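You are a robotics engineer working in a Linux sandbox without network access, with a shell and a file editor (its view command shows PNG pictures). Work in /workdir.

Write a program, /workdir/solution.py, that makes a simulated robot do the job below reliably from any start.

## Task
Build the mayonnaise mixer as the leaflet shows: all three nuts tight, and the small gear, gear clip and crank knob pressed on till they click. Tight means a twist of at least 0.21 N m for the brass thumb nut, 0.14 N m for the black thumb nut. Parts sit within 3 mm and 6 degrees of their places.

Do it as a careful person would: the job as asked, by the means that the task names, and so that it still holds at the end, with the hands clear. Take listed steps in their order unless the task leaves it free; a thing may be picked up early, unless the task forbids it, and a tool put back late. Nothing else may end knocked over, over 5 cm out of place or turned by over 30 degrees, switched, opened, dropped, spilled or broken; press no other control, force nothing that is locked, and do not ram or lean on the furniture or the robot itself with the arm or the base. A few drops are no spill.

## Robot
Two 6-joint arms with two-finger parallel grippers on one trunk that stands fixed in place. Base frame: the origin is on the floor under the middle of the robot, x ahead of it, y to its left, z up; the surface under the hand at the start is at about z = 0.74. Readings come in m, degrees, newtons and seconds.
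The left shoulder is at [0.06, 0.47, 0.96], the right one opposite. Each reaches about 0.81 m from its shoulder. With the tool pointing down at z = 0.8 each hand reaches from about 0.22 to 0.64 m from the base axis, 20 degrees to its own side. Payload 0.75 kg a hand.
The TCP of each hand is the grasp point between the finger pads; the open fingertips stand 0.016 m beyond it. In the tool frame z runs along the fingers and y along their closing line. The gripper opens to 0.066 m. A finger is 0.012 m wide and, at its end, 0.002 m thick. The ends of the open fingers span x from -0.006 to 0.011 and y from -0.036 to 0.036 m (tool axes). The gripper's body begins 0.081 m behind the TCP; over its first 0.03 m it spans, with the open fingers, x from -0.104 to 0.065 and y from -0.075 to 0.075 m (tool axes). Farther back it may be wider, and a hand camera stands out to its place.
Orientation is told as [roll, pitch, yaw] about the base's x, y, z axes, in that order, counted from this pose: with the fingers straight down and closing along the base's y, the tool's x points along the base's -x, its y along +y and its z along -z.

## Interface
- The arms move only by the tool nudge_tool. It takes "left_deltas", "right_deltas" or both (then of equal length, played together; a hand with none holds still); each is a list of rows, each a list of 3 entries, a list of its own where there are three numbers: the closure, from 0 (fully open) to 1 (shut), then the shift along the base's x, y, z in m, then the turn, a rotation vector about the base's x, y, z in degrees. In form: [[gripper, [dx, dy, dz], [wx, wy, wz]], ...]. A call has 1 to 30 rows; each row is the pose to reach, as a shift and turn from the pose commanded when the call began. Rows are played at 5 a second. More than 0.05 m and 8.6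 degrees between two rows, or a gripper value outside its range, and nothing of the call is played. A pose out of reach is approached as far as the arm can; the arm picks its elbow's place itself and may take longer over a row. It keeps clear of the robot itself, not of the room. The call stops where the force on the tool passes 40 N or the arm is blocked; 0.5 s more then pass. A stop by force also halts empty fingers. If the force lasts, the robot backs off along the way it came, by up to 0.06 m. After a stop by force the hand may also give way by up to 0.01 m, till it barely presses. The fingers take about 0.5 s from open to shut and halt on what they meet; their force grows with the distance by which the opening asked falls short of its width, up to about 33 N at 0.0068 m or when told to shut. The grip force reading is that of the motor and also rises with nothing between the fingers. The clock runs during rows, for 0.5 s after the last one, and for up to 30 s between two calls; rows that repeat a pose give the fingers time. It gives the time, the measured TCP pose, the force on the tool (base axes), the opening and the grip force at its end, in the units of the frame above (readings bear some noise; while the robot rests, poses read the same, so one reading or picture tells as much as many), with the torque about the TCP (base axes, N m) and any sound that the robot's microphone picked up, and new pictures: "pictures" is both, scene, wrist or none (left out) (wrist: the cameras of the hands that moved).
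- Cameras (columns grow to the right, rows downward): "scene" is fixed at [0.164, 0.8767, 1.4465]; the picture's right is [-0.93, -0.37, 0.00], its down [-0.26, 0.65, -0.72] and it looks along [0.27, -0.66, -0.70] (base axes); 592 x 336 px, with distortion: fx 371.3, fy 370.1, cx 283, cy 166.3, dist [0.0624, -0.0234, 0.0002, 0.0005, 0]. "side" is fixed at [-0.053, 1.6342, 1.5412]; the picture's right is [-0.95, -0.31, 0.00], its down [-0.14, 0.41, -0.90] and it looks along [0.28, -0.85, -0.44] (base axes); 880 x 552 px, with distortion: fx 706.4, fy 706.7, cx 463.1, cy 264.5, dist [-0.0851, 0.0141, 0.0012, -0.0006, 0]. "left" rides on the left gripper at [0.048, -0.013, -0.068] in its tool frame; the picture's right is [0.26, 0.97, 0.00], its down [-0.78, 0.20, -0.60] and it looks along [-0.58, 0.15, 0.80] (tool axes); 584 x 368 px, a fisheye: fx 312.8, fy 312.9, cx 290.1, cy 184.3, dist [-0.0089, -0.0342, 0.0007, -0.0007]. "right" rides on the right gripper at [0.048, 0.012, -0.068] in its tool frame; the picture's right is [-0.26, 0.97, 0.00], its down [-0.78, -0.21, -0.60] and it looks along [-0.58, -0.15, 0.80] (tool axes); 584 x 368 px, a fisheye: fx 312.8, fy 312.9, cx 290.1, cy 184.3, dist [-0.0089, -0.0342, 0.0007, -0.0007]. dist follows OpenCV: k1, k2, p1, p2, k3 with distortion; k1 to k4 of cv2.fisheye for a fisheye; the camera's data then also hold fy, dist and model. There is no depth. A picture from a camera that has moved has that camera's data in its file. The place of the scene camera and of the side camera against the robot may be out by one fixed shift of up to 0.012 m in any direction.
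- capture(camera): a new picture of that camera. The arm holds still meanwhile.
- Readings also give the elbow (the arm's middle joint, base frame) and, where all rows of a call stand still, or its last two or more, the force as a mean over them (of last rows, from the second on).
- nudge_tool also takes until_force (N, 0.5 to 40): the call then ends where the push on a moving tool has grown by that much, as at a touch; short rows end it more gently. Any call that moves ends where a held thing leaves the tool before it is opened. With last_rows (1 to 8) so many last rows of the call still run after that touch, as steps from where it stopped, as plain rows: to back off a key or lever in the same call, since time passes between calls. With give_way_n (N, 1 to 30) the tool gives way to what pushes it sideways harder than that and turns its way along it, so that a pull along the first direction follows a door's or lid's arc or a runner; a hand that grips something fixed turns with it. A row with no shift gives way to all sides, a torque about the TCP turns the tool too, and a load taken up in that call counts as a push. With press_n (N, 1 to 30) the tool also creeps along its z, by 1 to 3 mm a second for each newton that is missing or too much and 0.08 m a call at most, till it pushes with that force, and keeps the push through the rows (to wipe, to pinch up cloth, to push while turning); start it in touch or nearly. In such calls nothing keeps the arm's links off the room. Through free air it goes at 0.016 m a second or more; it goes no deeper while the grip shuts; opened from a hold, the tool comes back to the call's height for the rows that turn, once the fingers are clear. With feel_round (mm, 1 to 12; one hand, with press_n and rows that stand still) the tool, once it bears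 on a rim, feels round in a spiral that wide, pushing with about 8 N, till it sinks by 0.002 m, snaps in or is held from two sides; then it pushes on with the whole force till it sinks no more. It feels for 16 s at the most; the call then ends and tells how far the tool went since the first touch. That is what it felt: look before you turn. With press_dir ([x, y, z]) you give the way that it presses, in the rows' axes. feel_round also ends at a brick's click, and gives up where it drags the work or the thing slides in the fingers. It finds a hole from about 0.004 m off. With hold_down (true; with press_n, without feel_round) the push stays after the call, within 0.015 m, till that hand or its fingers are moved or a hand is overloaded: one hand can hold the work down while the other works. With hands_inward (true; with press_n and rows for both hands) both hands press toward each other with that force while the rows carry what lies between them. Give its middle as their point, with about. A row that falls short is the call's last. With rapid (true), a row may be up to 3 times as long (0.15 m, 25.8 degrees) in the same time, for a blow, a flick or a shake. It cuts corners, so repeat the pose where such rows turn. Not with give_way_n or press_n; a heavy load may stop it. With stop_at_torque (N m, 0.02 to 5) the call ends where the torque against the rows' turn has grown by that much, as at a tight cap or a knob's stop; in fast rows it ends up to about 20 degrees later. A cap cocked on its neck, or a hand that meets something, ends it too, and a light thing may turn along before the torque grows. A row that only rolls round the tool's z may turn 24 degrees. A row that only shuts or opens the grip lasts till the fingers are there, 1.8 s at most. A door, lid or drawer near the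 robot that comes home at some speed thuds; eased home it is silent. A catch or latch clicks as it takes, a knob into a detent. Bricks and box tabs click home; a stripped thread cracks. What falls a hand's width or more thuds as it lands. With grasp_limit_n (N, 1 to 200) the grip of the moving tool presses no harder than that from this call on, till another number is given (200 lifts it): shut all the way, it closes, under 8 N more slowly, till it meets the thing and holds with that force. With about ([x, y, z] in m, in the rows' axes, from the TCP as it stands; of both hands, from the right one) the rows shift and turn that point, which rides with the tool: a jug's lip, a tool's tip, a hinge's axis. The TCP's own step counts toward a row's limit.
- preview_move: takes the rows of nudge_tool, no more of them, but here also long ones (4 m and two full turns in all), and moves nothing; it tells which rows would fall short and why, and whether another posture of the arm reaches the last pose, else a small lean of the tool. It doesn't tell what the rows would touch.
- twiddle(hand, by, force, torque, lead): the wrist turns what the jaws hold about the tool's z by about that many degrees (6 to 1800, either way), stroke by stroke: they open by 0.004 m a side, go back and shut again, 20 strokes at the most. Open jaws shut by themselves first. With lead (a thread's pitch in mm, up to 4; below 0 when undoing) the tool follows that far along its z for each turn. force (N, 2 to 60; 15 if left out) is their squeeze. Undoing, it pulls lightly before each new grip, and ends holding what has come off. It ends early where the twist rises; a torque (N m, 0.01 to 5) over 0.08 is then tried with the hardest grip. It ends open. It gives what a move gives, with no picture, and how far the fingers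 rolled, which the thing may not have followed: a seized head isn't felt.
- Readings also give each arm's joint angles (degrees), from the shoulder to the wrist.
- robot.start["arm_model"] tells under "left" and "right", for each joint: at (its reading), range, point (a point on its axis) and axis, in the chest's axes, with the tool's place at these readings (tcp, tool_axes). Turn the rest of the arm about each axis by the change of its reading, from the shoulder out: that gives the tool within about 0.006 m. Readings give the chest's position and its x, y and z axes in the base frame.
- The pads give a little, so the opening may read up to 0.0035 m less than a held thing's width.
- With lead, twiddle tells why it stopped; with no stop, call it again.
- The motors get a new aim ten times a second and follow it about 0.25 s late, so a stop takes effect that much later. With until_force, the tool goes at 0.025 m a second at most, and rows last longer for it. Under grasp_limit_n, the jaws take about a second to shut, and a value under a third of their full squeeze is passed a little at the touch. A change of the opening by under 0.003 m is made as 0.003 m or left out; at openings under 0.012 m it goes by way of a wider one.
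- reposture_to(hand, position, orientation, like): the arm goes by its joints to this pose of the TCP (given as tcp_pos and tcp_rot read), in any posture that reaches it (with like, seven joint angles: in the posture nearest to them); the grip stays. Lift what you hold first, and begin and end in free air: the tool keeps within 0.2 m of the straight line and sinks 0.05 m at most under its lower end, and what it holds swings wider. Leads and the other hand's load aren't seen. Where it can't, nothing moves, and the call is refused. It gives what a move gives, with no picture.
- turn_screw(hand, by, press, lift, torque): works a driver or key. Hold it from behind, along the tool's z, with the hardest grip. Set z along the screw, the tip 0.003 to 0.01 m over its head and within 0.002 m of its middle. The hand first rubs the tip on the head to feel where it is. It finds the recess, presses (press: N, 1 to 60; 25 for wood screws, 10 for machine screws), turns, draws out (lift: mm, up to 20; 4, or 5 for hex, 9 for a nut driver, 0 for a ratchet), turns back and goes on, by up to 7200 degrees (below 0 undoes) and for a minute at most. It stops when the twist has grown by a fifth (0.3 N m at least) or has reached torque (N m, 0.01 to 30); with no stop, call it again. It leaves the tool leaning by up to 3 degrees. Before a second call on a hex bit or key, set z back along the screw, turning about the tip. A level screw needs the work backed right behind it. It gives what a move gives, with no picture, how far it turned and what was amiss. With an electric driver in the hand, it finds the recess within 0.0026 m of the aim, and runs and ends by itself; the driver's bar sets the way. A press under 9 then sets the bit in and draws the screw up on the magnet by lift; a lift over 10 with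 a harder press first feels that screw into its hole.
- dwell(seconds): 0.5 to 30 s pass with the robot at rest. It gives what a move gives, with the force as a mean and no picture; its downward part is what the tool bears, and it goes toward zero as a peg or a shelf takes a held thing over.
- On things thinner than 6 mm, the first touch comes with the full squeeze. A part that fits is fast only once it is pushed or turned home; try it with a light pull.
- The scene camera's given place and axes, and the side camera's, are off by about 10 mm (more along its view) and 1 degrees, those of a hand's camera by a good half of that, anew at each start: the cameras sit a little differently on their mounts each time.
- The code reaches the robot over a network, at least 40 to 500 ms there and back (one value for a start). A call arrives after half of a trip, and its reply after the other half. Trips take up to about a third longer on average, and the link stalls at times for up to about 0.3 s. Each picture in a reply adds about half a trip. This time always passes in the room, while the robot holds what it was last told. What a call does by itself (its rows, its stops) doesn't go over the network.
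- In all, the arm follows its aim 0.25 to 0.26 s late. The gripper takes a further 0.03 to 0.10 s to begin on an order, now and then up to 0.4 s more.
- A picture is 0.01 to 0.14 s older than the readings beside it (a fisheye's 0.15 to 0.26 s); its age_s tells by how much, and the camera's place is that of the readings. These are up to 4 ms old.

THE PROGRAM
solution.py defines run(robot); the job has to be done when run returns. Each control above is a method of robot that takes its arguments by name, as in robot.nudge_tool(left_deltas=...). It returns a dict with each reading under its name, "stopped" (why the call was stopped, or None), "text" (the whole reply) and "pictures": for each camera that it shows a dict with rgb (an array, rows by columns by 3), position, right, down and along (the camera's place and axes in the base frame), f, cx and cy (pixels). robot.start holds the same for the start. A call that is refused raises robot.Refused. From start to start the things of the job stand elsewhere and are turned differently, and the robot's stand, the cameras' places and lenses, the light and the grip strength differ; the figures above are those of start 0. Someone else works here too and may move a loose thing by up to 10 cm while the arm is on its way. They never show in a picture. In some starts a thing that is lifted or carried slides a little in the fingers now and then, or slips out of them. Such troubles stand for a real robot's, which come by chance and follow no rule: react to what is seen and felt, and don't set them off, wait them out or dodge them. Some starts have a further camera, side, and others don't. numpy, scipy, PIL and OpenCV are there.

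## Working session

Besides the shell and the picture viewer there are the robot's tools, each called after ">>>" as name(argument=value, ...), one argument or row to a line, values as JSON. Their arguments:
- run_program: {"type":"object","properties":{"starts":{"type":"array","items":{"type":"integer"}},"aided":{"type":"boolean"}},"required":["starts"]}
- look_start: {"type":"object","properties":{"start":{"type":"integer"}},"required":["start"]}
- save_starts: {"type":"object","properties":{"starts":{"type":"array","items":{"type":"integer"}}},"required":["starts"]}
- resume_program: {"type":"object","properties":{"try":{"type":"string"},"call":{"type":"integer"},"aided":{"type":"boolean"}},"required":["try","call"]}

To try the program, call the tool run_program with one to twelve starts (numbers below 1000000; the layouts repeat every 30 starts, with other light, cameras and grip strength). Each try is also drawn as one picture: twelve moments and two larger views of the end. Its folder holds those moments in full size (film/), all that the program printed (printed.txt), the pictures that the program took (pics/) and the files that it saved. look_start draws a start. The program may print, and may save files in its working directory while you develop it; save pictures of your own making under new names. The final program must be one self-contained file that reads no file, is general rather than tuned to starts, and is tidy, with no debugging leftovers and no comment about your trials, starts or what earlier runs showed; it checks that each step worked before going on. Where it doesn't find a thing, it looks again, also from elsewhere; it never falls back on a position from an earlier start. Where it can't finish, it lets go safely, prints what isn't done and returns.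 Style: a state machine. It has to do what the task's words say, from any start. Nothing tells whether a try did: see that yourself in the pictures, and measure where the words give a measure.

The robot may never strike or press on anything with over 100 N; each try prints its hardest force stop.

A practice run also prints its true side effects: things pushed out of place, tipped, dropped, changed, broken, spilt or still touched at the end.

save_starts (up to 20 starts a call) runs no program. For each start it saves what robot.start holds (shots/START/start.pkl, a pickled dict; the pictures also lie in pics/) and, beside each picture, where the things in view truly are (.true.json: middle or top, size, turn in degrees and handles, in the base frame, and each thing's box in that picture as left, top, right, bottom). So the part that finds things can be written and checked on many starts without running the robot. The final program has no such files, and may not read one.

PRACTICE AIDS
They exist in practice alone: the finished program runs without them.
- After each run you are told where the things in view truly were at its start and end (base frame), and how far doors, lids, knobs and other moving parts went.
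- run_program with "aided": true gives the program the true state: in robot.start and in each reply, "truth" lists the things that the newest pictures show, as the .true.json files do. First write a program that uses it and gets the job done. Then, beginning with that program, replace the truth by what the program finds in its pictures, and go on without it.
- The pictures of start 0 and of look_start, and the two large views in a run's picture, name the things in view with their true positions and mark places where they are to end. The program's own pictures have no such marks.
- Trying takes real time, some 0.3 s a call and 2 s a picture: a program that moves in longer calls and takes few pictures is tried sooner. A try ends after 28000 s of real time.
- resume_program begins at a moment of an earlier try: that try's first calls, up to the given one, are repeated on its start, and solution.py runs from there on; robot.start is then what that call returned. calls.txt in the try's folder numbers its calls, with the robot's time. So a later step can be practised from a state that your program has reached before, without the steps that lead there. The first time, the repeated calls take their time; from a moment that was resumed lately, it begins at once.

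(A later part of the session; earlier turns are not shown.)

```bash
cd /workdir && wc -l src/* && cat src/10_geometry.py src/35_parts.py
```

```text
   107 src/10_geometry.py
   324 src/20_vision.py
    79 src/30_shapes.py
   154 src/35_parts.py
   223 src/40_arm.py
   161 src/50_planning.py
    97 src/60_calibration.py
   272 src/65_finding.py
   149 src/70_handling.py
   604 src/80_assembly.py
  2170 total
from copy import copy
from dataclasses import dataclass

import cv2
import numpy as np
from scipy.spatial import ConvexHull
from scipy.spatial.transform import Rotation

# ----------------------------------------------------------------------------
# Geometry. Lengths are in millimetres and angles in degrees; a pose is a 4 x 4 matrix. Places are told in the
# mixer's frame: its origin is on the tray under the jar's axis, x points to the crank and z up.
# ----------------------------------------------------------------------------
X, Y, Z = np.eye(3)


def unit(v):
    v = np.asarray(v, float)
    return v / np.maximum(np.linalg.norm(v, axis=-1, keepdims=True), 1e-12)


def norm(v):
    return float(np.linalg.norm(v))


def angle(a, b):
    return np.degrees(np.arccos(np.clip((unit(a) * unit(b)).sum(-1), -1, 1)))


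def wrap(degrees, period=360.0):
    return (degrees + period / 2) % period - period / 2


def heading(v):
    return np.degrees(np.arctan2(v[..., 1], v[..., 0]))


def pose(at=(0, 0, 0), axes=np.eye(3)):
    T = np.zeros(np.broadcast_shapes(np.shape(at)[:-1], np.shape(axes)[:-2]) + (4, 4))
    T[..., :3, :3], T[..., :3, 3], T[..., 3, 3] = axes, at, 1
    return T


def shift(x=0.0, y=0.0, z=0.0):
    return pose(np.stack(np.broadcast_arrays(x, y, z), -1))


def spin(axis, degrees):
    """Turns about the axis of that number."""
    a = np.radians(degrees)
    T = np.zeros(np.shape(a) + (4, 4))
    i, j = (axis + 1) % 3, (axis + 2) % 3
    T[..., 3, 3] = T[..., axis, axis] = 1
    T[..., i, i] = T[..., j, j] = np.cos(a)
    T[..., j, i], T[..., i, j] = np.sin(a), -np.sin(a)
    return T


def turn(vector, about=(0, 0, 0)):
    """The turn by a rotation vector about a point."""
    R = cv2.Rodrigues(np.radians(np.asarray(vector, float)))[0]
    return pose(about - R @ np.asarray(about, float), R)


def turn_of(T):
    return Rotation.from_matrix(T[..., :3, :3]).as_rotvec(degrees=True)


def inv(T):
    back = np.swapaxes(T[..., :3, :3], -1, -2)
    return pose(-(back @ T[..., :3, 3:])[..., 0], back)


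def apply(T, points):
    points = np.asarray(points, float)
    if T.ndim > 2 and points.ndim > 1:
        return points @ np.swapaxes(T[..., :3, :3], -1, -2) + T[..., None, :3, 3]
    return points @ T[:3, :3].T + T[:3, 3] if T.ndim == 2 else T[..., :3, :3] @ points + T[..., :3, 3]


def swing(a, b, about=(0, 0, 0)):
    """The shortest turn that takes direction a to direction b."""
    axis = np.cross(a, b)
    if norm(axis) < 1e-9:
        axis = np.cross(a, X if abs(unit(a)[0]) < 0.9 else Y)
    return turn(unit(axis) * angle(a, b), about)


def blend(A, B, share):
    return pose(A[:3, 3] + share * (B[:3, 3] - A[:3, 3]), (turn(share * turn_of(B @ inv(A))) @ A)[:3, :3])


def twist(A, B):
    """The shift and turn that lead from pose B to pose A."""
    return np.concatenate([A[..., :3, 3] - B[..., :3, 3], turn_of(A @ inv(B))], -1)


def gap(A, B):
    """Distance and angle between two poses."""
    step = twist(A, B)
    return norm(step[:3]), norm(step[3:])


def grid(*values):
    """Every combination of the values, as one array for each."""
    return [a.ravel() for a in np.meshgrid(*values, indexing='ij')]


# ----------------------------------------------------------------------------
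# The parts: how they look, where the fingers may take them, and where they go.
# ----------------------------------------------------------------------------
@dataclass
class Grip:
    pose: np.ndarray    # of the tool, in the part's frame
    touch: np.ndarray    # the point between the pads, in the part's frame
    lean: float
    width: float
    opening: float
    cost: float


def grips(touch, width, ways=(0,), most_lean=60, cost=0.0, depths=(10, 6, 3), slacks=(14, 7), floor=-99.0):
    """The ways to take a part at one spot: closing across each of these ways, leaning, more or less deep, but
    with no corner of the fingertips under the floor."""
    found = []
    for lean in (lean for a in (0, 10, *range(20, 141, 8)) if a <= most_lean for lean in {a, -a}):
        sin, cos = abs(np.sin(np.radians(lean))), max(np.cos(np.radians(lean)), 0.01)
        deepest = (touch[2] - floor - 7.5 * sin) / cos
        for depth in sorted({min(depth, deepest) for depth in depths if deepest > 1}):
            found += [Grip(pose(touch) @ spin(2, way) @ spin(1, 180 + lean) @ shift(x=-1.5, z=depth - FINGERTIP), np.array(touch, float),
                           lean, width, min(width + slack, FULL_OPENING), cost + (lean / 55) ** 2 + 3 / (depth + 1) + 4 / slack)
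                      for way in ways for slack in slacks]
    return found


class Part:
    """A kind of part. Its frame has z along its axis, from its lower end. Its tint is the logarithm of red and of
    blue over green, and its period is the turn that leaves it the same. It is looked for at its tilts, after a fall
    at its tumbles too, and it may be put down at its rests."""

    def __init__(self, name, shape, grips, tint=None, period=0.0, tilts=(0,), tumbles=(), rests=(0,)):
        self.name, self.shape, self.grips, self.tint, self.period = name, shape, grips, tint, period
        self.tilts, self.tumbles, self.rests = tilts, tumbles, rests
        low, high = shape.skin.min(0), shape.skin.max(0)
        self.size = norm(high - low)
        points = np.column_stack(grid(*np.linspace(low, high, 24).T))
        core = points[shape.distance(points, opaque=True) < -1.2]
        self.middle, self.core = core.mean(0), core[::1 + len(core) // 150]
        self.spins = spin(2, np.arange(0, 360, period or 15))


def jar():
    s = Shape(3).circle(55.2, 74.5).circle(51.2, 74.5).circle(51.2, 3.2).circle(55.2, 0, weight=0.5).line((0, 0, 0), (0, 0, 74), 55.2)
    s.tube(55.2, 0, 75, bore=51.2, opaque=False).tube(55.2, 0, 3.2, opaque=False)
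    s.spacing = 1
    s.rod(9.05, 3.2, 25.3).circle(9.05, 25.3).circle(6.1, 25.3).circle(9.05, 3.2, weight=0.5)
    return Part('jar', s, grips((53.2, 0, 62), 4, (90, 270), 52, depths=(12,), slacks=(20,)))


def beater():
    s = Shape(1).rod(3.75, 76.9, 109.5).circle(2.75, 111).rod(3.75, 0, 57.6, weight=0.4).tube(2.75, 109, 111)
    s.rod(6.8, 57.6, 76.9).circle(6.8, 76.9).circle(6.8, 57.6, weight=0.5).tube(36, 5, 52, opaque=False)
    s.spacing = 2.5
    for T in spin(2, np.arange(6) * 60):
        for a, b in (((6, 0, 59.9), (33.2, 0, 49.7)), ((35.2, 0, 44.7), (35.2, 0, 8.4)), ((32.2, 0, 5.4), (22, 0, 5.4))):
            s.line(*apply(T, [a, b]), 0.9, weight=0.5)
    return Part('beater', s, grips((0, 0, 70), 13.6, (0, 15, 30, 45), depths=(7,), slacks=(16,)), period=60, tumbles=(9,))


def collar():
    s = Shape(2.5).circle(58.2, 13.4).circle(44.1, 13.4).circle(58.2, 6.9).circle(44.1, 0, weight=0.6).circle(49, 0, weight=0.5)
    s.tube(58.2, 6.9, 13.4, bore=44.1).tube(49, 0, 8, bore=44.1)
    return Part('collar', s, grips((51.1, 0, 10), 14.1, (90, 270), 52, depths=(8, 4)), (0.48, -0.53), tilts=(0, 11))


def deck():
    corners = [(-45.1, -100.2), (12.1, -100.2), (12.1, -22.1), (114.2, -22.1), (114.2, 22.1), (12.1, 22.1), (12.1, 100.2), (-45.1, 100.2)]
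    s = Shape(2.5).outline(corners, 9.8).outline(corners, 0, weight=0.4).box(-45.1, 12.1, -100.2, 100.2, 0, 9.8).box(7, 114.2, -22.1, 22.1, 0, 9.8)
    s.spacing = 1.2
    for side in (1, -1):
        s.circle(8, 9.8, (-15, side * 85)).circle(15, 9.8, (-28, side * 24)).circle(8.65, 9.8, (-28, side * 24))
    s.circle(8, 9.8)
    for x, top in ((33.1, 28), (93.8, 42)):
        s.rod(3.85, 9.8, top - 1, (x, 0)).circle(3.15, top, (x, 0), weight=0.5)
    across_bar = [grip for y in (38, -38) for grip in grips((-16.5, y, 5), 57.2, (90, 270), 52, 0.5, (9,), (14,))]
    return Part('deck', s, grips((26, 0, 5), 44.2, (0, 180), 52, depths=(9,)) + across_bar, (0.04, -0.11), period=360)


def nut(name, r, tint, tilts):
    s = Shape(1).circle(r, 15).circle(r, 5.5).rod(r, 5.5, 15).circle(4.35, 15)
    s.rod(8.5, 0, 5.5, weight=0.5).circle(8.5, 0, weight=0.5).circle(4.35, 0, weight=0.5)
    return Part(name, s, grips((0, 0, 10.5), 2 * r, most_lean=140, depths=(7, 3.5), floor=2), tint,
                tilts=tilts, tumbles=(23, 40, 90, 180), rests=(0, 90))


def small_gear():
    s = Shape(1).teeth(10, 9.6, 15, 10, 2.2, 0.6).rod(8.4, 10, 20.2).circle(8.4, 20.2)
    return Part('small gear', s, grips((0, 0, 17.5), 16.8, (0, 18), 44, depths=(6,), slacks=(16, 8), floor=11.3)
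                + grips((0, 0, 7.5), 28.8, (0,), 36, 0.5, depths=(6,), floor=1.3), GREY, 36, (0, 20, 39))


def middle_gear():
    s = Shape(1.3).teeth(16, 17, 22.3, 9.7, 2.1, 0.56).circle(4.35, 9.7, weight=2)
    return Part('middle gear', s, grips((0, 0, 7.5), 44, (0, 11.25), depths=(6,), floor=1.3), (-0.45, 0.48), 22.5, (0, 10, 21, 33))


def clip():
    s = Shape(0.8).rod(8.5, 0, 11.8).circle(8.5, 0).circle(8.5, 11.8).circle(6.5, 13.9).tube(6.5, 11, 13.9).circle(4, 0, weight=0.5)
    return Part('clip', s, grips((0, 0, 8.5), 17, depths=(7,), floor=1.5) + grips((0, 0, 7), 17, most_lean=140, cost=1.0, depths=(5,)),
                GREY, tumbles=(90, 180), rests=(0, 90))


def large_gear():
    s = Shape(2).teeth(32, 37.5, 42.4, 10, 2.1, 0.6)
    s.spacing = 1
    s.rod(11.8, 10, 22).circle(11.8, 22).circle(11.8, 10, weight=0.5).circle(4.4, 22).add(PIN)
    return Part('large gear', s, grips((0, 0, 19), 23.6, range(0, 360, 15), depths=(7,), slacks=(12,), floor=11.3), (1.2, -0.13), 360, (0, 12))


def knob():
    s = Shape(1).rod(8.5, 0, 30).line((0, 0, 30), (0, 0, 36), 8.5, end_radius=11.5).rod(11.5, 36, 49.5).tube(8.5, 29, 37)
    s.circle(8.5, 0).circle(5.5, 0).circle(11.5, 36, weight=0.5).circle(9.8, 49.5, radius=1.7).tube(9.8, 49, 50).tube(9.8, 49, 51.2, opaque=False)
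    return Part('knob', s, grips((0, 0, 42), 23, most_lean=140) + grips((0, 0, 21), 17, most_lean=132, cost=0.3, depths=(6, 3)),
                (0.25, -0.39), tilts=(0, 85), tumbles=(70, 100, 180), rests=(0, 85))


def dripper(name, tint):
    s = Shape(1.3).rod(14.9, 11.1, 53.6).circle(14.9, 53.6).circle(11.5, 53.6).circle(14.9, 11.1).rod(4.9, 0, 11.1).circle(4.9, 0)
    return Part(name, s, grips((0, 0, 42), 29.8, most_lean=140, depths=(11, 7, 3.5)) + grips((0, 0, 26), 29.8, most_lean=124, cost=0.3, depths=(9,)),
                tint, tilts=(0, 90), tumbles=(70, 110, 180), rests=(0, 90))


def needle():
    s = Shape(1).rod(1.6, 0, 46.7, weight=0.7).rod(7.8, 46.7, 58.2).circle(7.8, 46.7).circle(7.8, 58.2, weight=0.7)
    s.circle(5.8, 60.1, weight=0.7).tube(5.8, 57, 60.1)
    by_shaft = [grip for z in (15, 26, 37) for grip in grips((0, 0, z), 3.2, most_lean=140, cost=5.0, depths=(0.09 * z + 1,), slacks=(10,))]
    return Part('needle', s, grips((0, 0, 53), 15.6, most_lean=140, depths=(6, 4, 2)) + by_shaft, GREY,
                tilts=(0, 70, 83, 96, 109, 180), rests=(83, 120))


def leaflet():
    """The leaflet on its easel, with the lines that are printed on it."""
    def at(y, up):
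        return up * 0.5, y, up * 0.866
    s = Shape(5).hull([at(y, up) for y in (211, -211) for up in (0, 305)] + [(170, 211, 0), (170, -211, 0)])
    for y, low, high, weight in ((211, 3, 305, 0.5), (-211, 3, 305, 0.5), (120, 12, 276, 0.5), (39, 12, 276, 0.5), (-108, 17, 78, 4), (-177, 17, 78, 4)):
        s.line(at(y, low), at(y, high), weight=weight)
    for up, left, right, weight in ((3, 211, -211, 1), (100, 201, -201, 0.5), (17, -108, -177, 4), (78, -108, -177, 4)):
        s.line(at(left, up), at(right, up), weight=weight)
    board = Part('leaflet', s, [], period=360)
    board.middle, board.size = np.array(at(-142, 48)), 180
    return board


CRANK_PIN, GREY = (29.1, 0), (0.01, 0.0)
PIN = Shape(0.7).rod(3.95, 10, 21.3, CRANK_PIN).circle(3.95, 21.3, CRANK_PIN).circle(3.95, 10, CRANK_PIN).circle(2.9, 22.5, CRANK_PIN)
PARTS = {part.name: part for part in (
    jar(), beater(), collar(), deck(), nut('brass nut', 14.7, (0.28, -1.08), (0, 23, 40, 57, 73, 90)), small_gear(), middle_gear(), clip(), large_gear(),
    nut('black nut', 13.3, GREY, (0,)), knob(), dripper('oil dripper', (0.25, -1.5)), dripper('lemon dripper', (-0.55, -0.91)), needle())}
LEAFLET = leaflet()
```

```bash
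cd /workdir && cat src/80_assembly.py
```

```text
# ----------------------------------------------------------------------------
# The job, as a state machine: each state is a method that gives the next one.
# ----------------------------------------------------------------------------
PITCH, THREAD = 1.25, 7.5    # of the nuts: how far they sink in a turn, and in all
FREE_TURN = 2070    # the degrees that a nut turns before it comes near its seat
TIGHT = {'brass nut': 0.21, 'black nut': 0.14}    # N m
SEARCH_ORDER = (('deck', 'large gear', 'collar', 'middle gear'), ('lemon dripper', 'oil dripper', 'knob', 'brass nut'),
                ('jar',), ('beater',), ('small gear', 'black nut', 'needle', 'clip'))
MOST_SETBACKS = 14    # for one thing


@dataclass(eq=False)
class Thing:
    """One of the kit's parts, and its step in the leaflet."""
    part: Part
    parent: object    # the thing that it sits on; None for the base
    seat: np.ndarray    # its pose on that thing
    depth: float    # how far it slides on or in
    rise: float    # how far over its seat it is clear of everything
    joint: str
    pose: np.ndarray = None    # None while it is in a hand or hasn't been found
    placed: bool = False
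    fast: bool = False
    done: bool = False
    turned: float = 0.0
    fell: bool = False
    setbacks: int = 0
    searches: int = 0
    stopovers: int = 0
    doubts: int = 0    # how often it was found wanting in its place
    missed_at: tuple = ()    # the spots where it was looked for in vain

    @property
    def place(self):
        return self.seat if self.parent is None else self.parent.pose @ self.seat

    @property
    def middle(self):
        return apply(self.pose, self.part.middle)

    @property
    def tilts(self):
        return tuple(sorted({*self.part.tilts, *(self.part.tumbles if self.fell or len(self.missed_at) > 1 else ())}))


def kit():
    """The things in the order of the leaflet's steps."""
    def thing(name, parent, at, depth, joint='rest', rise=0):
        things.append(Thing(PARTS[name], parent, pose(at), depth, max(depth, rise) + 12, joint))
        return things[-1]
    things = []
    jar = thing('jar', None, (0, 0, BASE_TOP), 5)
    thing('beater', jar, (0, 0, 5), 20.5)
    thing('collar', jar, (0, 0, 68), 7)
    deck = thing('deck', None, (0, 0, POST_TOP), 23)
    for at in POSTS[:2]:
        thing('brass nut', None, (*at, POST_TOP + 10), 11.1, 'screw')
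    thing('small gear', deck, (0, 0, 10), 16, 'press')
    thing('middle gear', deck, (33.1, 0, 10), 18)
    thing('clip', deck, (33.1, 0, 20), 8, 'press')
    crank = thing('large gear', deck, (93.8, 0, 10), 32)
    thing('black nut', deck, (93.8, 0, 32), 10, 'screw')
    thing('knob', crank, (*CRANK_PIN, 10), 12.5, 'press')
    cups = [thing(name, deck, (-28, y, -1.3), 11.1) for name, y in (('oil dripper', 24), ('lemon dripper', -24))]
    for cup in cups:
        thing('needle', cup, (0, 0, 10), 14, rise=40)
    return things


def thread_height(nut):
    return nut.place[2, 3] + max(THREAD - PITCH * nut.turned / 360, 0)


class Scene:
    """What is known of the table, and the looking that keeps it known."""

    def __init__(self, robot):
        origin = find_mixer(robot)
        self.hands = [Hand(robot, name, origin) for name in SIDE]
        self.hand = self.hands[1]
        self.things = kit()
        self.clutter = upright(ROOM_FOR_PARTS, ROOM_FOR_LEAFLET)

    def named(self, name):
        return next(thing for thing in self.things if thing.part.name == name)

    def shapes(self, *but):
        return [(thing.part.shape, thing.pose) for thing in self.things if thing.pose is not None and thing not in but]

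    def hiders(self, *but):
        return upright(BASE, *STANDS) + self.shapes(*but)

    def obstacles(self, *but):
        robot = pose(np.mean([hand.errors[:3] - hand.shoulder for hand in self.hands], 0))
        return upright(*SURFACES) + [(ROBOT_PLATE, robot)] + self.clutter + self.hiders(*but)

    def neighbours(self, thing, within):
        """The loose things next to one, the nearest first."""
        gaps = {other: distances(apply(other.pose, other.part.shape.skin), [(thing.part.shape, thing.pose)], within).min()
                for other in self.things if other is not thing and other.pose is not None and not other.placed}
        return sorted((other for other in gaps if gaps[other] < within), key=gaps.get)

    def use(self, hand):
        """Makes room for that hand."""
        if self.hand is not hand:
            park(self.hand, self.obstacles())
        self.hand = hand

    def look_at(self, at, distance, count=1, steepness=0.85, but=None):
        """Pictures of a spot from several sides, as near to that distance as a hand can get."""
        obstacles, hiders = self.obstacles(), self.hiders(but)
        for further in (0, 45, 105, 180):
            for hand in sorted(self.hands, key=lambda hand: norm(hand.errors[:2] - at[:2]) - 120 * (hand is self.hand)):
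                q, sides = lookouts(hand, at, distance + further, obstacles)
                if len(q) < 20:
                    continue
                self.use(hand)
                hidden = np.any([shape.hides(apply(inv(T), at + 200 * sides), apply(inv(T), at)) for shape, T in hiders], 0)
                views, cost = [], 5 * np.abs(sides[:, 2] - steepness) + 4 * hidden
                for _ in range(count):
                    choice = np.argmin(cost + 0.3 * effort(hand, q))
                    views.append(look_from(hand, q[choice], obstacles))
                    cost += 3 * np.maximum(0, 1 - angle(sides, sides[choice]) / 45)
                return views
        return []

    def look_over(self, xs, ys, distance, steepness):
        """Pictures of the table at a grid of spots, from well above what may lie there."""
        known, self.clutter = self.clutter, self.clutter + upright(ROOM_FOR_PARTS)
        try:
            return [view for k, y in enumerate(ys[::-SIDE[self.hand.name]]) for x in xs[::(-1) ** k]
                    for view in self.look_at(np.array([x, y, 0]), distance, steepness=steepness)]
        finally:
            self.clutter = known

    def find(self, charts, things):
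        """Gives each of the things the best fit in the charts that no other thing has a better claim to."""
        for names in SEARCH_ORDER:
            wanted, claims = [thing for thing in things if thing.part.name in names], []
            for part, thing in {thing.part: thing for thing in wanted}.items():
                count = sum(other.part is part for other in wanted) + len(thing.missed_at)
                for fit in (fit for chart in charts for fit in search_chart(chart, part, count, self.hiders() + self.clutter, thing.tilts)):
                    doubts = sum(norm(apply(fit.pose, part.middle) - at) < 25 for at in thing.missed_at)
                    doubts += 2 * overlaps(part, fit.pose, self.clutter) + 0.5 * (off_tray(apply(fit.pose, part.middle)) > 70)
                    claims.append((fit.score * 0.7 ** doubts, part, rested(part, fit.pose)))
            for score, part, T in sorted(claims, key=lambda claim: -claim[0]):
                thing = next((thing for thing in wanted if thing.part is part and thing.pose is None), None)
                note('claim', part.name, score, apply(T, part.middle), bool(thing)) if score > 0.2 and not overlaps(part, T, upright(BASE) + self.shapes()) else 0
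                if thing and score > 0.2 and not overlaps(part, T, upright(BASE) + self.shapes()):
                    thing.pose = T

    def spot(self, thing, views, least=0.33):
        """Looks for a loose thing close to where it was last seen. False if it isn't there."""
        part, others = thing.part, self.hiders(thing)
        fit = best_fit(views, part, [(1.0, thing.pose)] + search_near(views, part, thing.middle, 14, others, thing.tilts), others)
        note('spot', part.name, fit.score, fit.count, apply(fit.pose, part.middle) - thing.middle, angle(fit.pose[:3, 2], Z), above_ground(part, fit.pose))
        if fit.score > least:
            thing.pose = rested(part, fit.pose)
        return fit.score > least

    def follow_mixer(self, views, thing):
        """Allows for a slip of the tray on the table. The deck shows it, and before the deck is on, the base."""
        deck = self.named('deck')
        shape, T = (deck.part.shape, deck.pose) if deck.done else (BASE, np.eye(4))
        others = [pair for pair in self.shapes() if pair[0] is not shape]
        fit = max((fit_shape(views, shape, T, [4, 4, 1.5, 0.2, 0.2, 1.5], reach, others) for reach in (8, 18)), key=lambda fit: fit.score)
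        note('mixer', fit.score, fit.count, twist(fit.pose, T))
        if fit.score > 0.5 and fit.count > 300 and thing is not deck:
            for view in views:
                view.pose = T @ inv(fit.pose) @ view.pose
            back = inv(shift(*fit.pose[:2, 3]) @ spin(2, heading(fit.pose[:3, 0]))) @ shift(*T[:2, 3]) @ spin(2, heading(T[:3, 0]))
            for hand in self.hands if np.linalg.norm(apply(back, BASE.skin) - BASE.skin, axis=1).max() > 1.8 else ():
                hand.errors[:4] = *apply(back, hand.errors[:3]), hand.errors[3] + heading(back[:3, 0])

    def follow_crank(self, views):
        """Sees where the crank's pin is, as the large gear is free to turn."""
        gear = self.named('large gear')
        others = self.hiders(gear)
        fit = turned_to_pin(views, gear.part, refit(views, gear.part, gear.pose, others).pose, others)
        note('crank', fit.score, heading(fit.pose[:3, 0]), heading(gear.pose[:3, 0]))
        if fit.score > 0.4:
            gear.pose = gear.pose @ spin(2, heading(fit.pose[:3, 0]) - heading(gear.pose[:3, 0]))

    def takes(self, thing, obstacles):
        return holds(self.hands, thing.part, thing.pose @ thing.part.spins, LIFT, obstacles, 0.5)

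    def can_take(self, thing, obstacles):
        return min(hold.cost for hold in self.takes(thing, obstacles)) < 12


class Assembly:
    def __init__(self, robot):
        self.robot = robot
        self.scene = Scene(robot)
        self.step = self.scene.things[0]    # the thing whose turn it is
        self.thing = self.grip = self.taken = self.goal = None    # the thing in work, and how it is taken and put
        self.stopover = False
        self.clicks = 0
        self.stroke, self.stops = (0, 0), 0    # on a nut: where it begins and its length; how many in a row the twist ended

    @property
    def hand(self):
        return self.scene.hand

    def run(self, state):
        while state:
            note('STATE', state.__name__, self.step.part.name)
            checkpoint((self, state.__name__), state.__name__)
            try:
                state = state()
            except (Trouble, self.robot.Refused) as trouble:
                print(f'Setback: {trouble}.')
                note('SETBACK', trouble)
                self.step.setbacks += 1
                over = self.step.setbacks - MOST_SETBACKS
                state = self.recover if over < 0 else self.give_up if over < 3 else None

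    # Getting to know the arms and the table

    def get_ready(self):
        for hand in self.scene.hands:
            self.scene.use(hand)
            calibrate(hand, self.scene.obstacles())
        return self.survey

    def survey(self):
        scene = self.scene
        views = scene.look_over((-115, 105), np.linspace(-480, 540, 9), 260, 1.0)
        for hand in scene.hands:
            hand.cast[:] = colour_cast([view for view in views if view.hand is hand])
        charts, leaflet = [Chart(views, (-205, -580), (300, 720), height=height) for height in (9, 58)], find_leaflet(views)
        scene.clutter = upright(ROOM_FOR_LEAFLET) if leaflet is None else [(LEAFLET.shape, leaflet)]
        scene.find(charts, [thing for thing in scene.things if thing.part.name in SEARCH_ORDER[0]])
        scene.clutter += charts[0].cloth(scene.hiders())
        scene.find(charts, [thing for thing in scene.things if thing.pose is None])
        for first, second in zip(scene.things, scene.things[1:]):
            if first.part is second.part and second.pose is not None and first.middle[1] < second.middle[1]:
                first.pose, second.pose = second.pose, first.pose
        return self.choose_part

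    # Finding the next part

    def choose_part(self):
        """The next part is that of the next step. Before the deck goes on, what it would shut in is moved."""
        scene = self.scene
        waiting = [thing for thing in scene.things if not thing.done]
        if not waiting:
            return self.finish
        self.step = self.thing = step = waiting[0]
        if step.placed:
            return self.check_part
        if step.part.name == 'deck':
            for thing in waiting[1:]:
                if thing.pose is not None and not thing.stopovers and distances(thing.middle[None], upright(BASE), 90)[0] < 80:
                    if not scene.can_take(thing, upright(*SURFACES, BASE) + [(step.part.shape, step.place)]):
                        return self.set_aside(thing)
        return self.search_part if step.pose is None else self.look_at_part

    def set_aside(self, thing):
        self.thing = thing
        thing.stopovers += 1
        return self.look_at_part

    def look_at_part(self):
        scene, thing = self.scene, self.thing
        misses = len(thing.missed_at)
        views = scene.look_at(thing.middle, 125 + 0.43 * thing.part.size, 2, (0.85, 0.95, 0.75)[misses % 3], thing)
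        if not views or not scene.spot(thing, views, max(0.33 - 0.02 * misses, 0.26)):
            thing.missed_at += (thing.middle,)
            thing.pose = None
            raise Trouble(f'the {thing.part.name} is not where it was')
        for other in scene.neighbours(thing, 45):
            if other.part.size < 200:
                scene.spot(other, views)
        return self.plan_move

    def search_part(self):
        """Looks round the spot where the part was, and every other time over the whole table."""
        scene, thing = self.scene, self.thing
        thing.searches += 1
        if thing.missed_at and thing.searches % 2:
            x, y, _ = thing.missed_at[-1]
            views = scene.look_over((x - 55, x + 55), (y - 60, y + 60), 230, 1.0)
            low, high = (max(x - 170, -215), y - 170), (x + 170, y + 170)
        else:
            views = scene.look_over((-125, 0, 140), np.linspace(-520, 580, 9), 250, (0.95, 0.85, 0.75)[thing.searches % 3])
            low, high = (-215, -680), (340, 760)
        charts = [Chart(views, low, high, height=height) for height in (9, 58)]
        if thing.fell and scene.named('deck').placed:
            charts.append(Chart(views, (-90, -120), (150, 120), DECK_TOP))
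        scene.find(charts, [thing])
        if thing.pose is None:
            raise Trouble(f'the {thing.part.name} is not to be seen')
        return self.look_at_part

    # Moving it

    def goals_of(self, thing):
        """The poses that the thing may have in its place, and what speaks against each. The crank's pin is to
< truncated lines 300-328 >
...            take, self.goal, self.stopover, direct = first, rest, True, cost
        if not np.isfinite(direct):
            raise Trouble(f'there is no way to move the {part.name}')
        scene.use(take.hand)
        self.grip, thing.pose = take.grip, take.pose
        return self.take_part

    def make_room(self):
        """Sets aside a neighbour that keeps the fingers from the part."""
        scene, thing = self.scene, self.thing
        near = [other for other in scene.neighbours(thing, 110) if other is not self.step and other.stopovers < 3]
        for group in [[other] for other in near] + [near[:2], near]:
            if group and scene.can_take(thing, scene.obstacles(*group)):
                for other in group:
                    if scene.can_take(other, scene.obstacles()):
                        return self.set_aside(other)
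        raise Trouble(f'there is no way to take the {thing.part.name}')

    def take_part(self):
        scene, thing, part, hand, grip = self.scene, self.thing, self.thing.part, self.hand, self.grip
        hand.set_opening(grip.opening)
        view = look_from(hand, hand.joints_for(thing.pose @ grip.pose @ shift(z=-STANDOFF)), scene.obstacles())
        fit = refit([view], part, thing.pose, scene.hiders(thing), 1.5, 1.5)
        note('last look', fit.score, fit.count, twist(fit.pose @ pose(grip.touch), thing.pose @ pose(grip.touch)))
        if fit.score < 0.3:
            raise Trouble(f'the {part.name} is not before the fingers')
        thing.pose = fit.pose
        tool = thing.pose @ grip.pose @ shift(z=2.0 * (grip.width < THIN))
        go_straight(hand, tool @ shift(z=-20))
        hand.settle(tool @ shift(z=-20), (0, 0, 10), 1.2, 2)
        go_straight(hand, tool, 6)
        hand.settle(tool, (0, 0, 10), 1.5, 2)
        work_fingers(hand, 0)
        note('gripped', hand.opening, grip.width, twist(np.eye(4), inv(hand.tool) @ tool), hand.squeeze)
        if not holding(hand, grip):
            raise Trouble(f'the fingers missed the {part.name}')
        hand.load = part.shape, squared(inv(hand.tool) @ thing.pose, grip)
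        thing.pose, thing.missed_at, thing.searches = None, (), 0
        go_straight(hand, shift(z=LIFT) @ hand.tool, 8, rest=2, pictures='wrist')
        measure_load(hand, part, grip)
        return self.put_down if self.stopover else self.carry_part

    def bring_over(self, goal, rise, higher=12):
        """Carries the part to that height over a pose, and sees how it is held then."""
        hand = self.hand
        travel(hand, hand.joints_for(tool_for(hand, goal, rise + higher)), self.scene.obstacles())
        go_straight(hand, tool_for(hand, goal, rise), 8, rest=2, pictures='wrist')
        measure_load(hand, self.thing.part, self.grip)

    def put_down(self):
        hand, goal = self.hand, self.goal
        self.bring_over(goal, 20)
        hand.steer(tool_for(hand, goal, 5), hand.load[1][:3, 3])
        hand.steer(tool_for(hand, goal, -1), hand.load[1][:3, 3], 2.0, touching=True)
        if height_over(hand, goal) > 0.5:
            bear_down(hand, goal, 2.5)
        note('put down', twist(hand.tool @ hand.load[1], goal))
        self.thing.stopovers += self.thing is self.step
        self.let_go()
        return self.choose_part

    def carry_part(self):
        scene, thing, hand, grip = self.scene, self.thing, self.hand, self.grip
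        goals = self.goal @ thing.part.spins
        cost = access(hand, goals @ inv(hand.load[1]), grip.opening, thing.rise, scene.obstacles())
        goal = goals[cost.argmin()]
        self.bring_over(goal, thing.rise, 45 if thing.part.name == 'collar' else 12)
        shape, T = (thing.parent.part.shape, thing.parent.pose) if thing.parent else (BASE, np.eye(4))
        fit = fit_shape([hand.view()], shape, T, [1, 1, 1, 0.3, 0.3, 0.3], 6, [pair for pair in scene.hiders() if pair[0] is not shape],
                        pivot=apply(inv(T), goal[:3, 3]))
        note('parent', fit.score, fit.count, twist(fit.pose @ inv(T) @ goal, goal))
        self.goal = fit.pose @ inv(T) @ goal if fit.score > 0.35 else goal
        return self.fit_part

    # Fitting it

    def fit_part(self):
        thing, hand = self.thing, self.hand
        self.clicks = hand.clicks
        if not slide_on(hand, self.goal, thing.depth, THREAD + 1.4 if thing.joint == 'screw' else max(thing.depth - 3.3, 1.6)):
            raise Trouble(f'the {thing.part.name} does not go on')
        return {'rest': self.seat_part, 'press': self.press_part, 'screw': self.start_nut}[thing.joint]

    def let_go(self):
        hand = self.hand
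        self.thing.pose, hand.load = hand.tool @ hand.load[1], None
        ease(hand)
        work_fingers(hand, self.grip.opening)
        back_off(hand)

    def seat_part(self):
        thing = self.thing
        if not push_home(self.hand, self.goal, 2.5):
            raise Trouble(f'the {thing.part.name} does not go home')
        thing.placed = thing.fast = True
        self.let_go()
        return self.check_part

    def press_part(self):
        thing, hand = self.thing, self.hand
        if not push_home(hand, self.goal, 3.5):
            raise Trouble(f'the {thing.part.name} does not go home')
        thing.placed, thing.fast = True, press_down(hand, self.goal, np.arange(9, hand.squeeze, 4), self.clicks)
        self.let_go()
        thing.pose = self.goal
        return self.check_part

    def press_top(self):
        """Presses the part home with the fingertips, which takes no grip."""
        scene, thing = self.scene, self.thing
        top = thing.pose @ shift(z=thing.part.shape.skin[:, 2].max())
        tools, corners = pressing_tools(top)
        costs = np.array([access(hand, shift(z=3) @ tools, 3, 15, scene.obstacles()) + (angle(tools[:, :3, 2], -Z) / 35) ** 2 for hand in scene.hands])
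        k, choice = np.unravel_index(costs.argmin(), costs.shape)
        if not np.isfinite(costs.min()):
            raise Trouble(f'there is no way to press the {thing.part.name}')
        hand, tool, corner = scene.hands[k], tools[choice], corners[choice]
        scene.use(hand)
        hand.set_opening(3)
        view = look_from(hand, hand.joints_for(shift(z=18) @ tool), scene.obstacles())
        fit = refit([view], thing.part, thing.pose, scene.hiders(thing), 1.0, 0.3)
        note('top', hand.name, angle(tool[:3, 2], -Z), fit.score, twist(fit.pose, thing.pose))
        tool = pose(fit.pose[:3, 3] - thing.pose[:3, 3]) @ tool
        hand.steer(shift(z=4) @ tool, corner)
        hand.settle(shift(z=4) @ tool, corner)
        hand.steer(tool, corner, 2.0, touching=True)
        hand.load = Shape(), pose(corner)
        try:
            thing.fast = press_down(hand, tool @ pose(corner), (5, 12, 18, 24, 30, 35), hand.clicks)
        finally:
            hand.load = None
        go_straight(hand, shift(z=25) @ hand.tool, 8)
        if not thing.fast:
            self.doubt('did not click', thing.pose)
        return self.check_part

    def start_nut(self):
        """Turns the nut onto its thread as far as the hand can from where it is."""
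        thing, hand, goal = self.thing, self.hand, self.goal
        centre, G = shift(z=height_over(hand, goal)) @ goal, inv(hand.load[1])
        begin, length = longest_stroke(hand, centre, G, self.grip.width, self.scene.obstacles())
        thing.placed, thing.turned = True, float(np.clip(length - begin % 360, 0, 180))
        note('first stroke', begin, length, thing.turned, height_over(hand, goal))
        if thing.turned:
            sweep(hand, centre, G, 0, -thing.turned, PITCH * thing.turned / 360, touching=True, push=hand.bearing(2, hand.load[1][:3, 3]))
        self.let_go()
        thing.pose = shift(z=THREAD - PITCH * thing.turned / 360) @ goal
        return self.check_part

    def reach_for_nut(self):
        """Brings the fingers round the nut in the way that gives the longest stroke."""
        scene, thing, part = self.scene, self.thing, self.thing.part
        obstacles, centre = scene.obstacles(thing), thing.pose
        hand, grip, (begin, length) = max(
            ((hand, grip, longest_stroke(hand, centre, grip.pose, grip.opening, obstacles))
             for hand in scene.hands for grip in part.grips if grip.opening > grip.width + 10 and abs(grip.lean) < 80),
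            key=lambda way: way[2][1] - 60 * way[1].cost + 20 * (way[0] is self.hand))
        note('strokes', hand.name, grip.lean, length)
        if length < 20:
            raise Trouble(f'there is no room to turn the {part.name}')
        scene.use(hand)
        hand.set_opening(grip.opening)
        view = look_from(hand, hand.joints_for(centre @ spin(2, begin) @ grip.pose @ shift(z=-STANDOFF)), scene.obstacles())
        fit = refit([view], part, centre, scene.hiders(thing), 1.0, 0.5)
        note('nut', fit.score, twist(fit.pose, centre))
        self.goal = pose((*fit.pose[:2, 3], thread_height(thing)), centre[:3, :3])
        self.grip, self.stroke, self.stops = grip, (begin, length), 0
        go_straight(hand, self.goal @ spin(2, begin) @ grip.pose, 6)
        return self.turn_nut

    def turn_nut(self):
        """Makes one stroke. The nut is tight once the twist has ended two in a row, the second at once. Near the seat
        the strokes are slow, since the hand swings back by what it overruns a stop, and the last motion is forward."""
        thing, hand, grip, centre, (begin, length) = self.thing, self.hand, self.grip, self.goal, self.stroke
        hand.settle(centre @ spin(2, begin) @ grip.pose, (0, 0, 10), 1.2, 2)
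        work_fingers(hand, 0)
        if not holding(hand, grip):
            raise Trouble(f'the fingers missed the {thing.part.name}')
        slow = self.stops or thing.turned > FREE_TURN - 10
        stroke = min(length, 35 if slow else FREE_TURN - thing.turned)
        torque = TIGHT[thing.part.name] * (1.17 if thing.turned < FREE_TURN + 300 else 1.03) if slow else 0.16
        reply = sweep(hand, centre, grip.pose, begin, begin - stroke, PITCH * stroke / 360, 2.0 if slow else 7.8, touching=True, stop_at_torque=torque)
        turned = wrap(begin - stroke / 2 - heading((inv(centre) @ hand.tool @ inv(grip.pose))[:3, 0])) + stroke / 2
        self.stops = self.stops + (1 if slow else 0.5) if 'torque' in (reply['stopped'] or '') else 0
        thing.fast = self.stops >= 2 and turned < 15
        thing.turned += turned
        centre[2, 3] = thing.pose[2, 3] = thread_height(thing)
        note('stroke', turned, thing.turned, twist(hand.tool, centre @ spin(2, begin - turned) @ grip.pose)[:3], reply[hand.name + '_torque'][2], hand.squeeze, str(reply['stopped'])[:16], reply.get('heard', ''), yaw_of(thing))
        if thing.fast:
            sweep(hand, centre, grip.pose, begin - turned, begin - turned - 6, pace=2.0, touching=True)
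            note('last bit', hand.reply[hand.name + '_torque'][2], hand.reply.get('heard', ''), yaw_of(thing))
        work_fingers(hand, grip.opening)
        if thing.fast:
            back_off(hand)
            return self.check_part
        if thing.turned > FREE_TURN + 500 + 60 * thing.setbacks:
            raise Trouble(f'the {thing.part.name} does not get tight')
        sweep(hand, centre, grip.pose, begin - turned, begin, pace=16, rapid=True)
        return self.turn_nut

    # Checking it

    def check_part(self):
        """Sees that the part is in its place; a click has told that already. One that isn't fast is made fast."""
        scene, thing, part = self.scene, self.thing, self.thing.part
        views = scene.look_at(thing.middle, 150 + 0.3 * part.size, 2, (0.8, 0.9, 0.7)[thing.setbacks % 3], thing)
        scene.follow_mixer(views, thing)
        if scene.named('large gear').placed and not scene.named('knob').done:
            scene.follow_crank(views)
        fit = refit(views, part, thing.pose, scene.hiders(thing), 2.5, 3)
        off, tilt = fit.pose[:3, 3] - thing.place[:3, 3], angle(fit.pose[:3, 2], Z)
        note('CHECK', part.name, fit.score, fit.count, off, tilt, truth_of(self, thing))
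        if thing.fast and thing.joint == 'press':
            off[:] = 0
        elif fit.score < 0.3 or norm(off[:2]) > 4.5 or tilt > 6 or off[2] > 3 + THREAD * (thing.joint == 'screw'):
            self.doubt('is not in its place', fit.pose if fit.score > 0.3 else None)
        thing.done = thing.fast = thing.fast and off[2] < 3
        off *= (part.name != 'deck', part.name != 'deck', not thing.fast)
        thing.pose = pose(thing.place[:3, 3] + off) @ spin(2, heading(fit.pose[:3, 0]) * (part.name != 'deck'))
        return self.choose_part if thing.done else self.reach_for_nut if thing.joint == 'screw' else self.press_top

    def doubt(self, fault, seen):
        """A part that is found wanting twice is taken anew from where it is seen."""
        thing = self.thing
        thing.doubts += 1
        if thing.doubts % 2 == 0:
            thing.missed_at, thing.fell = (thing.middle,), True
            thing.pose, thing.placed, thing.fast = seen, False, False
        raise Trouble(f'the {thing.part.name} {fault}')

    # Setbacks, and the end

    def recover(self):
        """Gets the hand clear, and goes on from how things are."""
        scene, thing, hand = self.scene, self.thing, self.hand
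        if thing is None:
            return self.get_ready
        if hand.load and holding(hand, self.grip) and not thing.placed:
            ease(hand)
            back_off(hand)
            return self.put_down if self.stopover else self.carry_part
        if hand.load:
            thing.fell, thing.missed_at = True, (apply(hand.tool @ hand.load[1], thing.part.middle),)
        if hand.closure == 1:
            hand.load = None
            work_fingers(hand, self.grip.opening)
        if clearance(hand.tool[None], moving_points(hand), scene.obstacles())[0] < 15:
            back_off(hand)
        return self.choose_part

    def give_up(self):
        """Puts down what the hand holds."""
        scene, hand, part = self.scene, self.hand, self.thing and self.thing.part
        if hand.load and holding(hand, self.grip):
            poses = np.concatenate([resting_poses(part, tilt, scene.hiders() + scene.clutter).reshape(-1, 4, 4) for tilt in part.rests or part.tilts])
            self.goal = poses[access(hand, poses @ inv(hand.load[1]), self.grip.opening, LIFT, scene.obstacles()).argmin()]
            back_off(hand)
            self.put_down()
        elif hand.closure == 1:
            hand.load = None
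            work_fingers(hand, self.grip.opening)
            back_off(hand)
        return self.finish

    def finish(self):
        park(self.hand, self.scene.obstacles())


def run(robot):
    try:
        job = Assembly(robot)
    except Trouble as trouble:
        print(f'Nothing is done: {trouble}.')
        return
    job.run(job.get_ready)
    left = [thing.part.name for thing in job.scene.things if not thing.done]
    print('Not done: ' + ', '.join(left) + '.' if left else 'The mixer is built.')
```

```bash
cd /workdir && cat src/70_handling.py
```

```text
# ----------------------------------------------------------------------------
# What a hand does with a part.
# ----------------------------------------------------------------------------
THIN = 3.5    # the opening doesn't tell whether a thing thinner than this is held


def work_fingers(hand, width, **options):
    hand.set_opening(width)
    return hand.nudge([np.zeros(6)], **options)


def go_straight(hand, T, step=12.0, **options):
    reply = hand.straight_to(T, step, **options)
    if reply['stopped'] or hand.fell_short:
        raise Trouble(f'the {hand.name} hand did not get through ({reply["stopped"] or "out of reach"})')
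    return reply


def squared(held, grip):
    """The pose of a part in the tool frame once the pads have centred it and set it square."""
    touch = apply(held, grip.touch)
    closing = held[:3, :3] @ grip.pose[:3, 1]
    return shift(y=-touch[1]) @ swing(closing, Y, touch) @ held


def holding(hand, grip):
    return hand.closure == 1 and abs(hand.opening - grip.width + 1.2) < 2.2


def measure_load(hand, part, grip):
    """Finds where the part is in the fingers; it may have slid or swung between the pads."""
    view, held = hand.view(), hand.load[1]
    view.pose, view.blockers = hand.mount, view.blockers[:1]
    down, touch = -hand.tool[2, :3] * (1, 0, 1), apply(held, grip.touch)

    def fit(slide, swung):
        guess = pose(slide * down) @ turn(swung * Y, touch) @ held
        found = fit_shape([view], part.shape, guess, [1.5, 0.4, 1.5, 1.5, 4, 2], 10, pivot=grip.touch, axes=held[:3, :3].T)
        found.score -= 0.04 * bool(slide or swung)
        return found
    best = max((fit(slide, swung) for slide in (0, 3.5, 7) for swung in (0, -7, 7, -15, 15)), key=lambda found: found.score)
    note('in hand', best.score, best.count, hand.opening, twist(best.pose @ pose(grip.touch), held @ pose(grip.touch)))
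    if grip.width < THIN and best.score < 0.25:
        work_fingers(hand, grip.opening)
    if not holding(hand, grip):
        raise Trouble(f'the {part.name} is not in the fingers')
    if best.score > 0.3:
        hand.load = part.shape, best.pose


def height_over(hand, goal):
    """How far the held part is above its goal."""
    return float((hand.tool @ hand.load[1])[2, 3] - goal[2, 3])


def tool_for(hand, goal, above=0.0):
    return shift(z=above) @ goal @ inv(hand.load[1])


def bear_down(hand, goal, force, circle=0.0, **options):
    """Pushes the held part straight down from the height where it is. It goes round its goal in a widening
    spiral meanwhile if a radius is given."""
    tip = hand.load[1][:3, 3]
    miss = (goal[:3, 3] - apply(hand.tool, tip)) * (1, 1, 0)
    turns = np.linspace(0, 3, 22) if circle else np.zeros(1)
    spiral = circle * np.sqrt(turns / 3)[:, None] * spin(2, 360 * turns)[:, :3, 0]
    path = hand.joints + hand.wrist_step(tip, miss + np.vstack([[np.zeros(3)] * 2, spiral, [np.zeros(3)]]))
    hand.side[1] = 1
    ramp = np.minimum(np.arange(1, len(path) + 1) / 3, 1)[:, None]
    return hand.follow(path, push=ramp * hand.bearing(force, tip), touching=True, **options)


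def slide_on(hand, goal, depth, entered):
    """Lowers the held part onto its peg or into its hole, which begins at that height over the goal. False if it
    doesn't get down to the height at which it has entered."""
    tip = hand.load[1][:3, 3]
    hand.steer(tool_for(hand, goal, depth + 3.5), tip)
    hand.settle(tool_for(hand, goal, depth + 3), tip)
    note('aimed', twist(hand.tool @ hand.load[1], goal))
    hand.steer(tool_for(hand, goal, max(depth - 4.5, -0.5)), tip, 2.0, touching=True)
    for circle in (0, 2, 3.5, 5):
        note('entering', circle, height_over(hand, goal) - depth, twist(hand.tool @ hand.load[1], goal)[:2])
        if height_over(hand, goal) < entered or hand.reply['stopped']:
            break
        bear_down(hand, goal, 4.5, circle)
    return height_over(hand, goal) < entered


def push_home(hand, goal, within):
    """Takes a part that has entered its place down to its seat. False if it stays further above it than that."""
    tip = hand.load[1][:3, 3]
    if height_over(hand, goal) > 3:
        along = shift(z=-height_over(hand, goal)) @ hand.tool
        hand.steer(blend(along, tool_for(hand, goal), 0.3), tip, 3.0, touching=True)
    for force, circle, near in ((3, 0, 0.8), (6, 1.5, within - 0.8), (9, 2.5, within)):
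        note('seating', force, twist(hand.tool @ hand.load[1], goal))
        if height_over(hand, goal) < near:
            break
        bear_down(hand, goal, force, circle)
    return height_over(hand, goal) < within


def press_down(hand, goal, forces, clicks):
    """Bears down harder and harder till more than so many clicks have been heard, or the fingers slide past the goal."""
    for force in forces:
        if hand.clicks > clicks or height_over(hand, goal) < -3 or hand.reply['stopped']:
            break
        bear_down(hand, goal, force, rest=3)
        note('press', force, twist(hand.tool @ hand.load[1], goal), brief(hand.reply))
    ease(hand)
    return hand.clicks > clicks


def ease(hand):
    """Takes the push off."""
    hand.follow([hand.joints], touching=True)


def back_off(hand):
    """Leaves a place with open fingers along the tool, or with a load straight up, as far as the arm can."""
    hand.straight_to(shift(z=LIFT) @ hand.tool if hand.load else hand.tool @ shift(z=-STANDOFF), 9)


def pressing_tools(top):
    """Tool poses in which the lower corners of the fingertips touch a level top, and each one's corner in the tool frame."""
    way, lean = grid(np.arange(0, 360, 15), np.arange(-60, 61, 10))
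    corners = np.column_stack([4 + 5.5 * np.sign(lean), 0 * way, 0 * way + FINGERTIP])
    return top @ spin(2, way) @ spin(1, 180 - lean) @ pose(-corners), corners


def longest_stroke(hand, centre, G, opening, obstacles):
    """The widest clockwise sweep about the z axis of a pose that the arm can make with the tool at G in it:
    where it begins, and how many degrees it has."""
    ways = -np.arange(0, 360, 5)
    tools = centre @ spin(2, ways) @ G
    q = hand.joints_for(tools)
    ok = (hand.margin(q) > 2) & (q[:, 2] > 38) & (q[:, 4] > 22)
    ok[ok] = clearance(tools[ok], gripper_points(opening), obstacles, 14.0) > 1.5
    goes_on = np.tile(ok & np.roll(ok, -1) & (np.abs(np.roll(q, -1, 0) - q).max(1) < 16), 2)
    lengths = [np.argmin(goes_on[k:]) for k in range(len(ways))]
    return ways[np.argmax(lengths)], 5 * max(lengths)


def sweep(hand, centre, G, begin, end, sink=0.0, pace=7.8, **options):
    """Turns the tool about the z axis of a pose, from one way to another, while it sinks."""
    shares = np.linspace(0, 1, 2 + int(abs(end - begin) / pace))[1:]
    return hand.follow(hand.joints_for(shift(z=-sink * shares) @ centre @ spin(2, begin + (end - begin) * shares) @ G), **options)
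```

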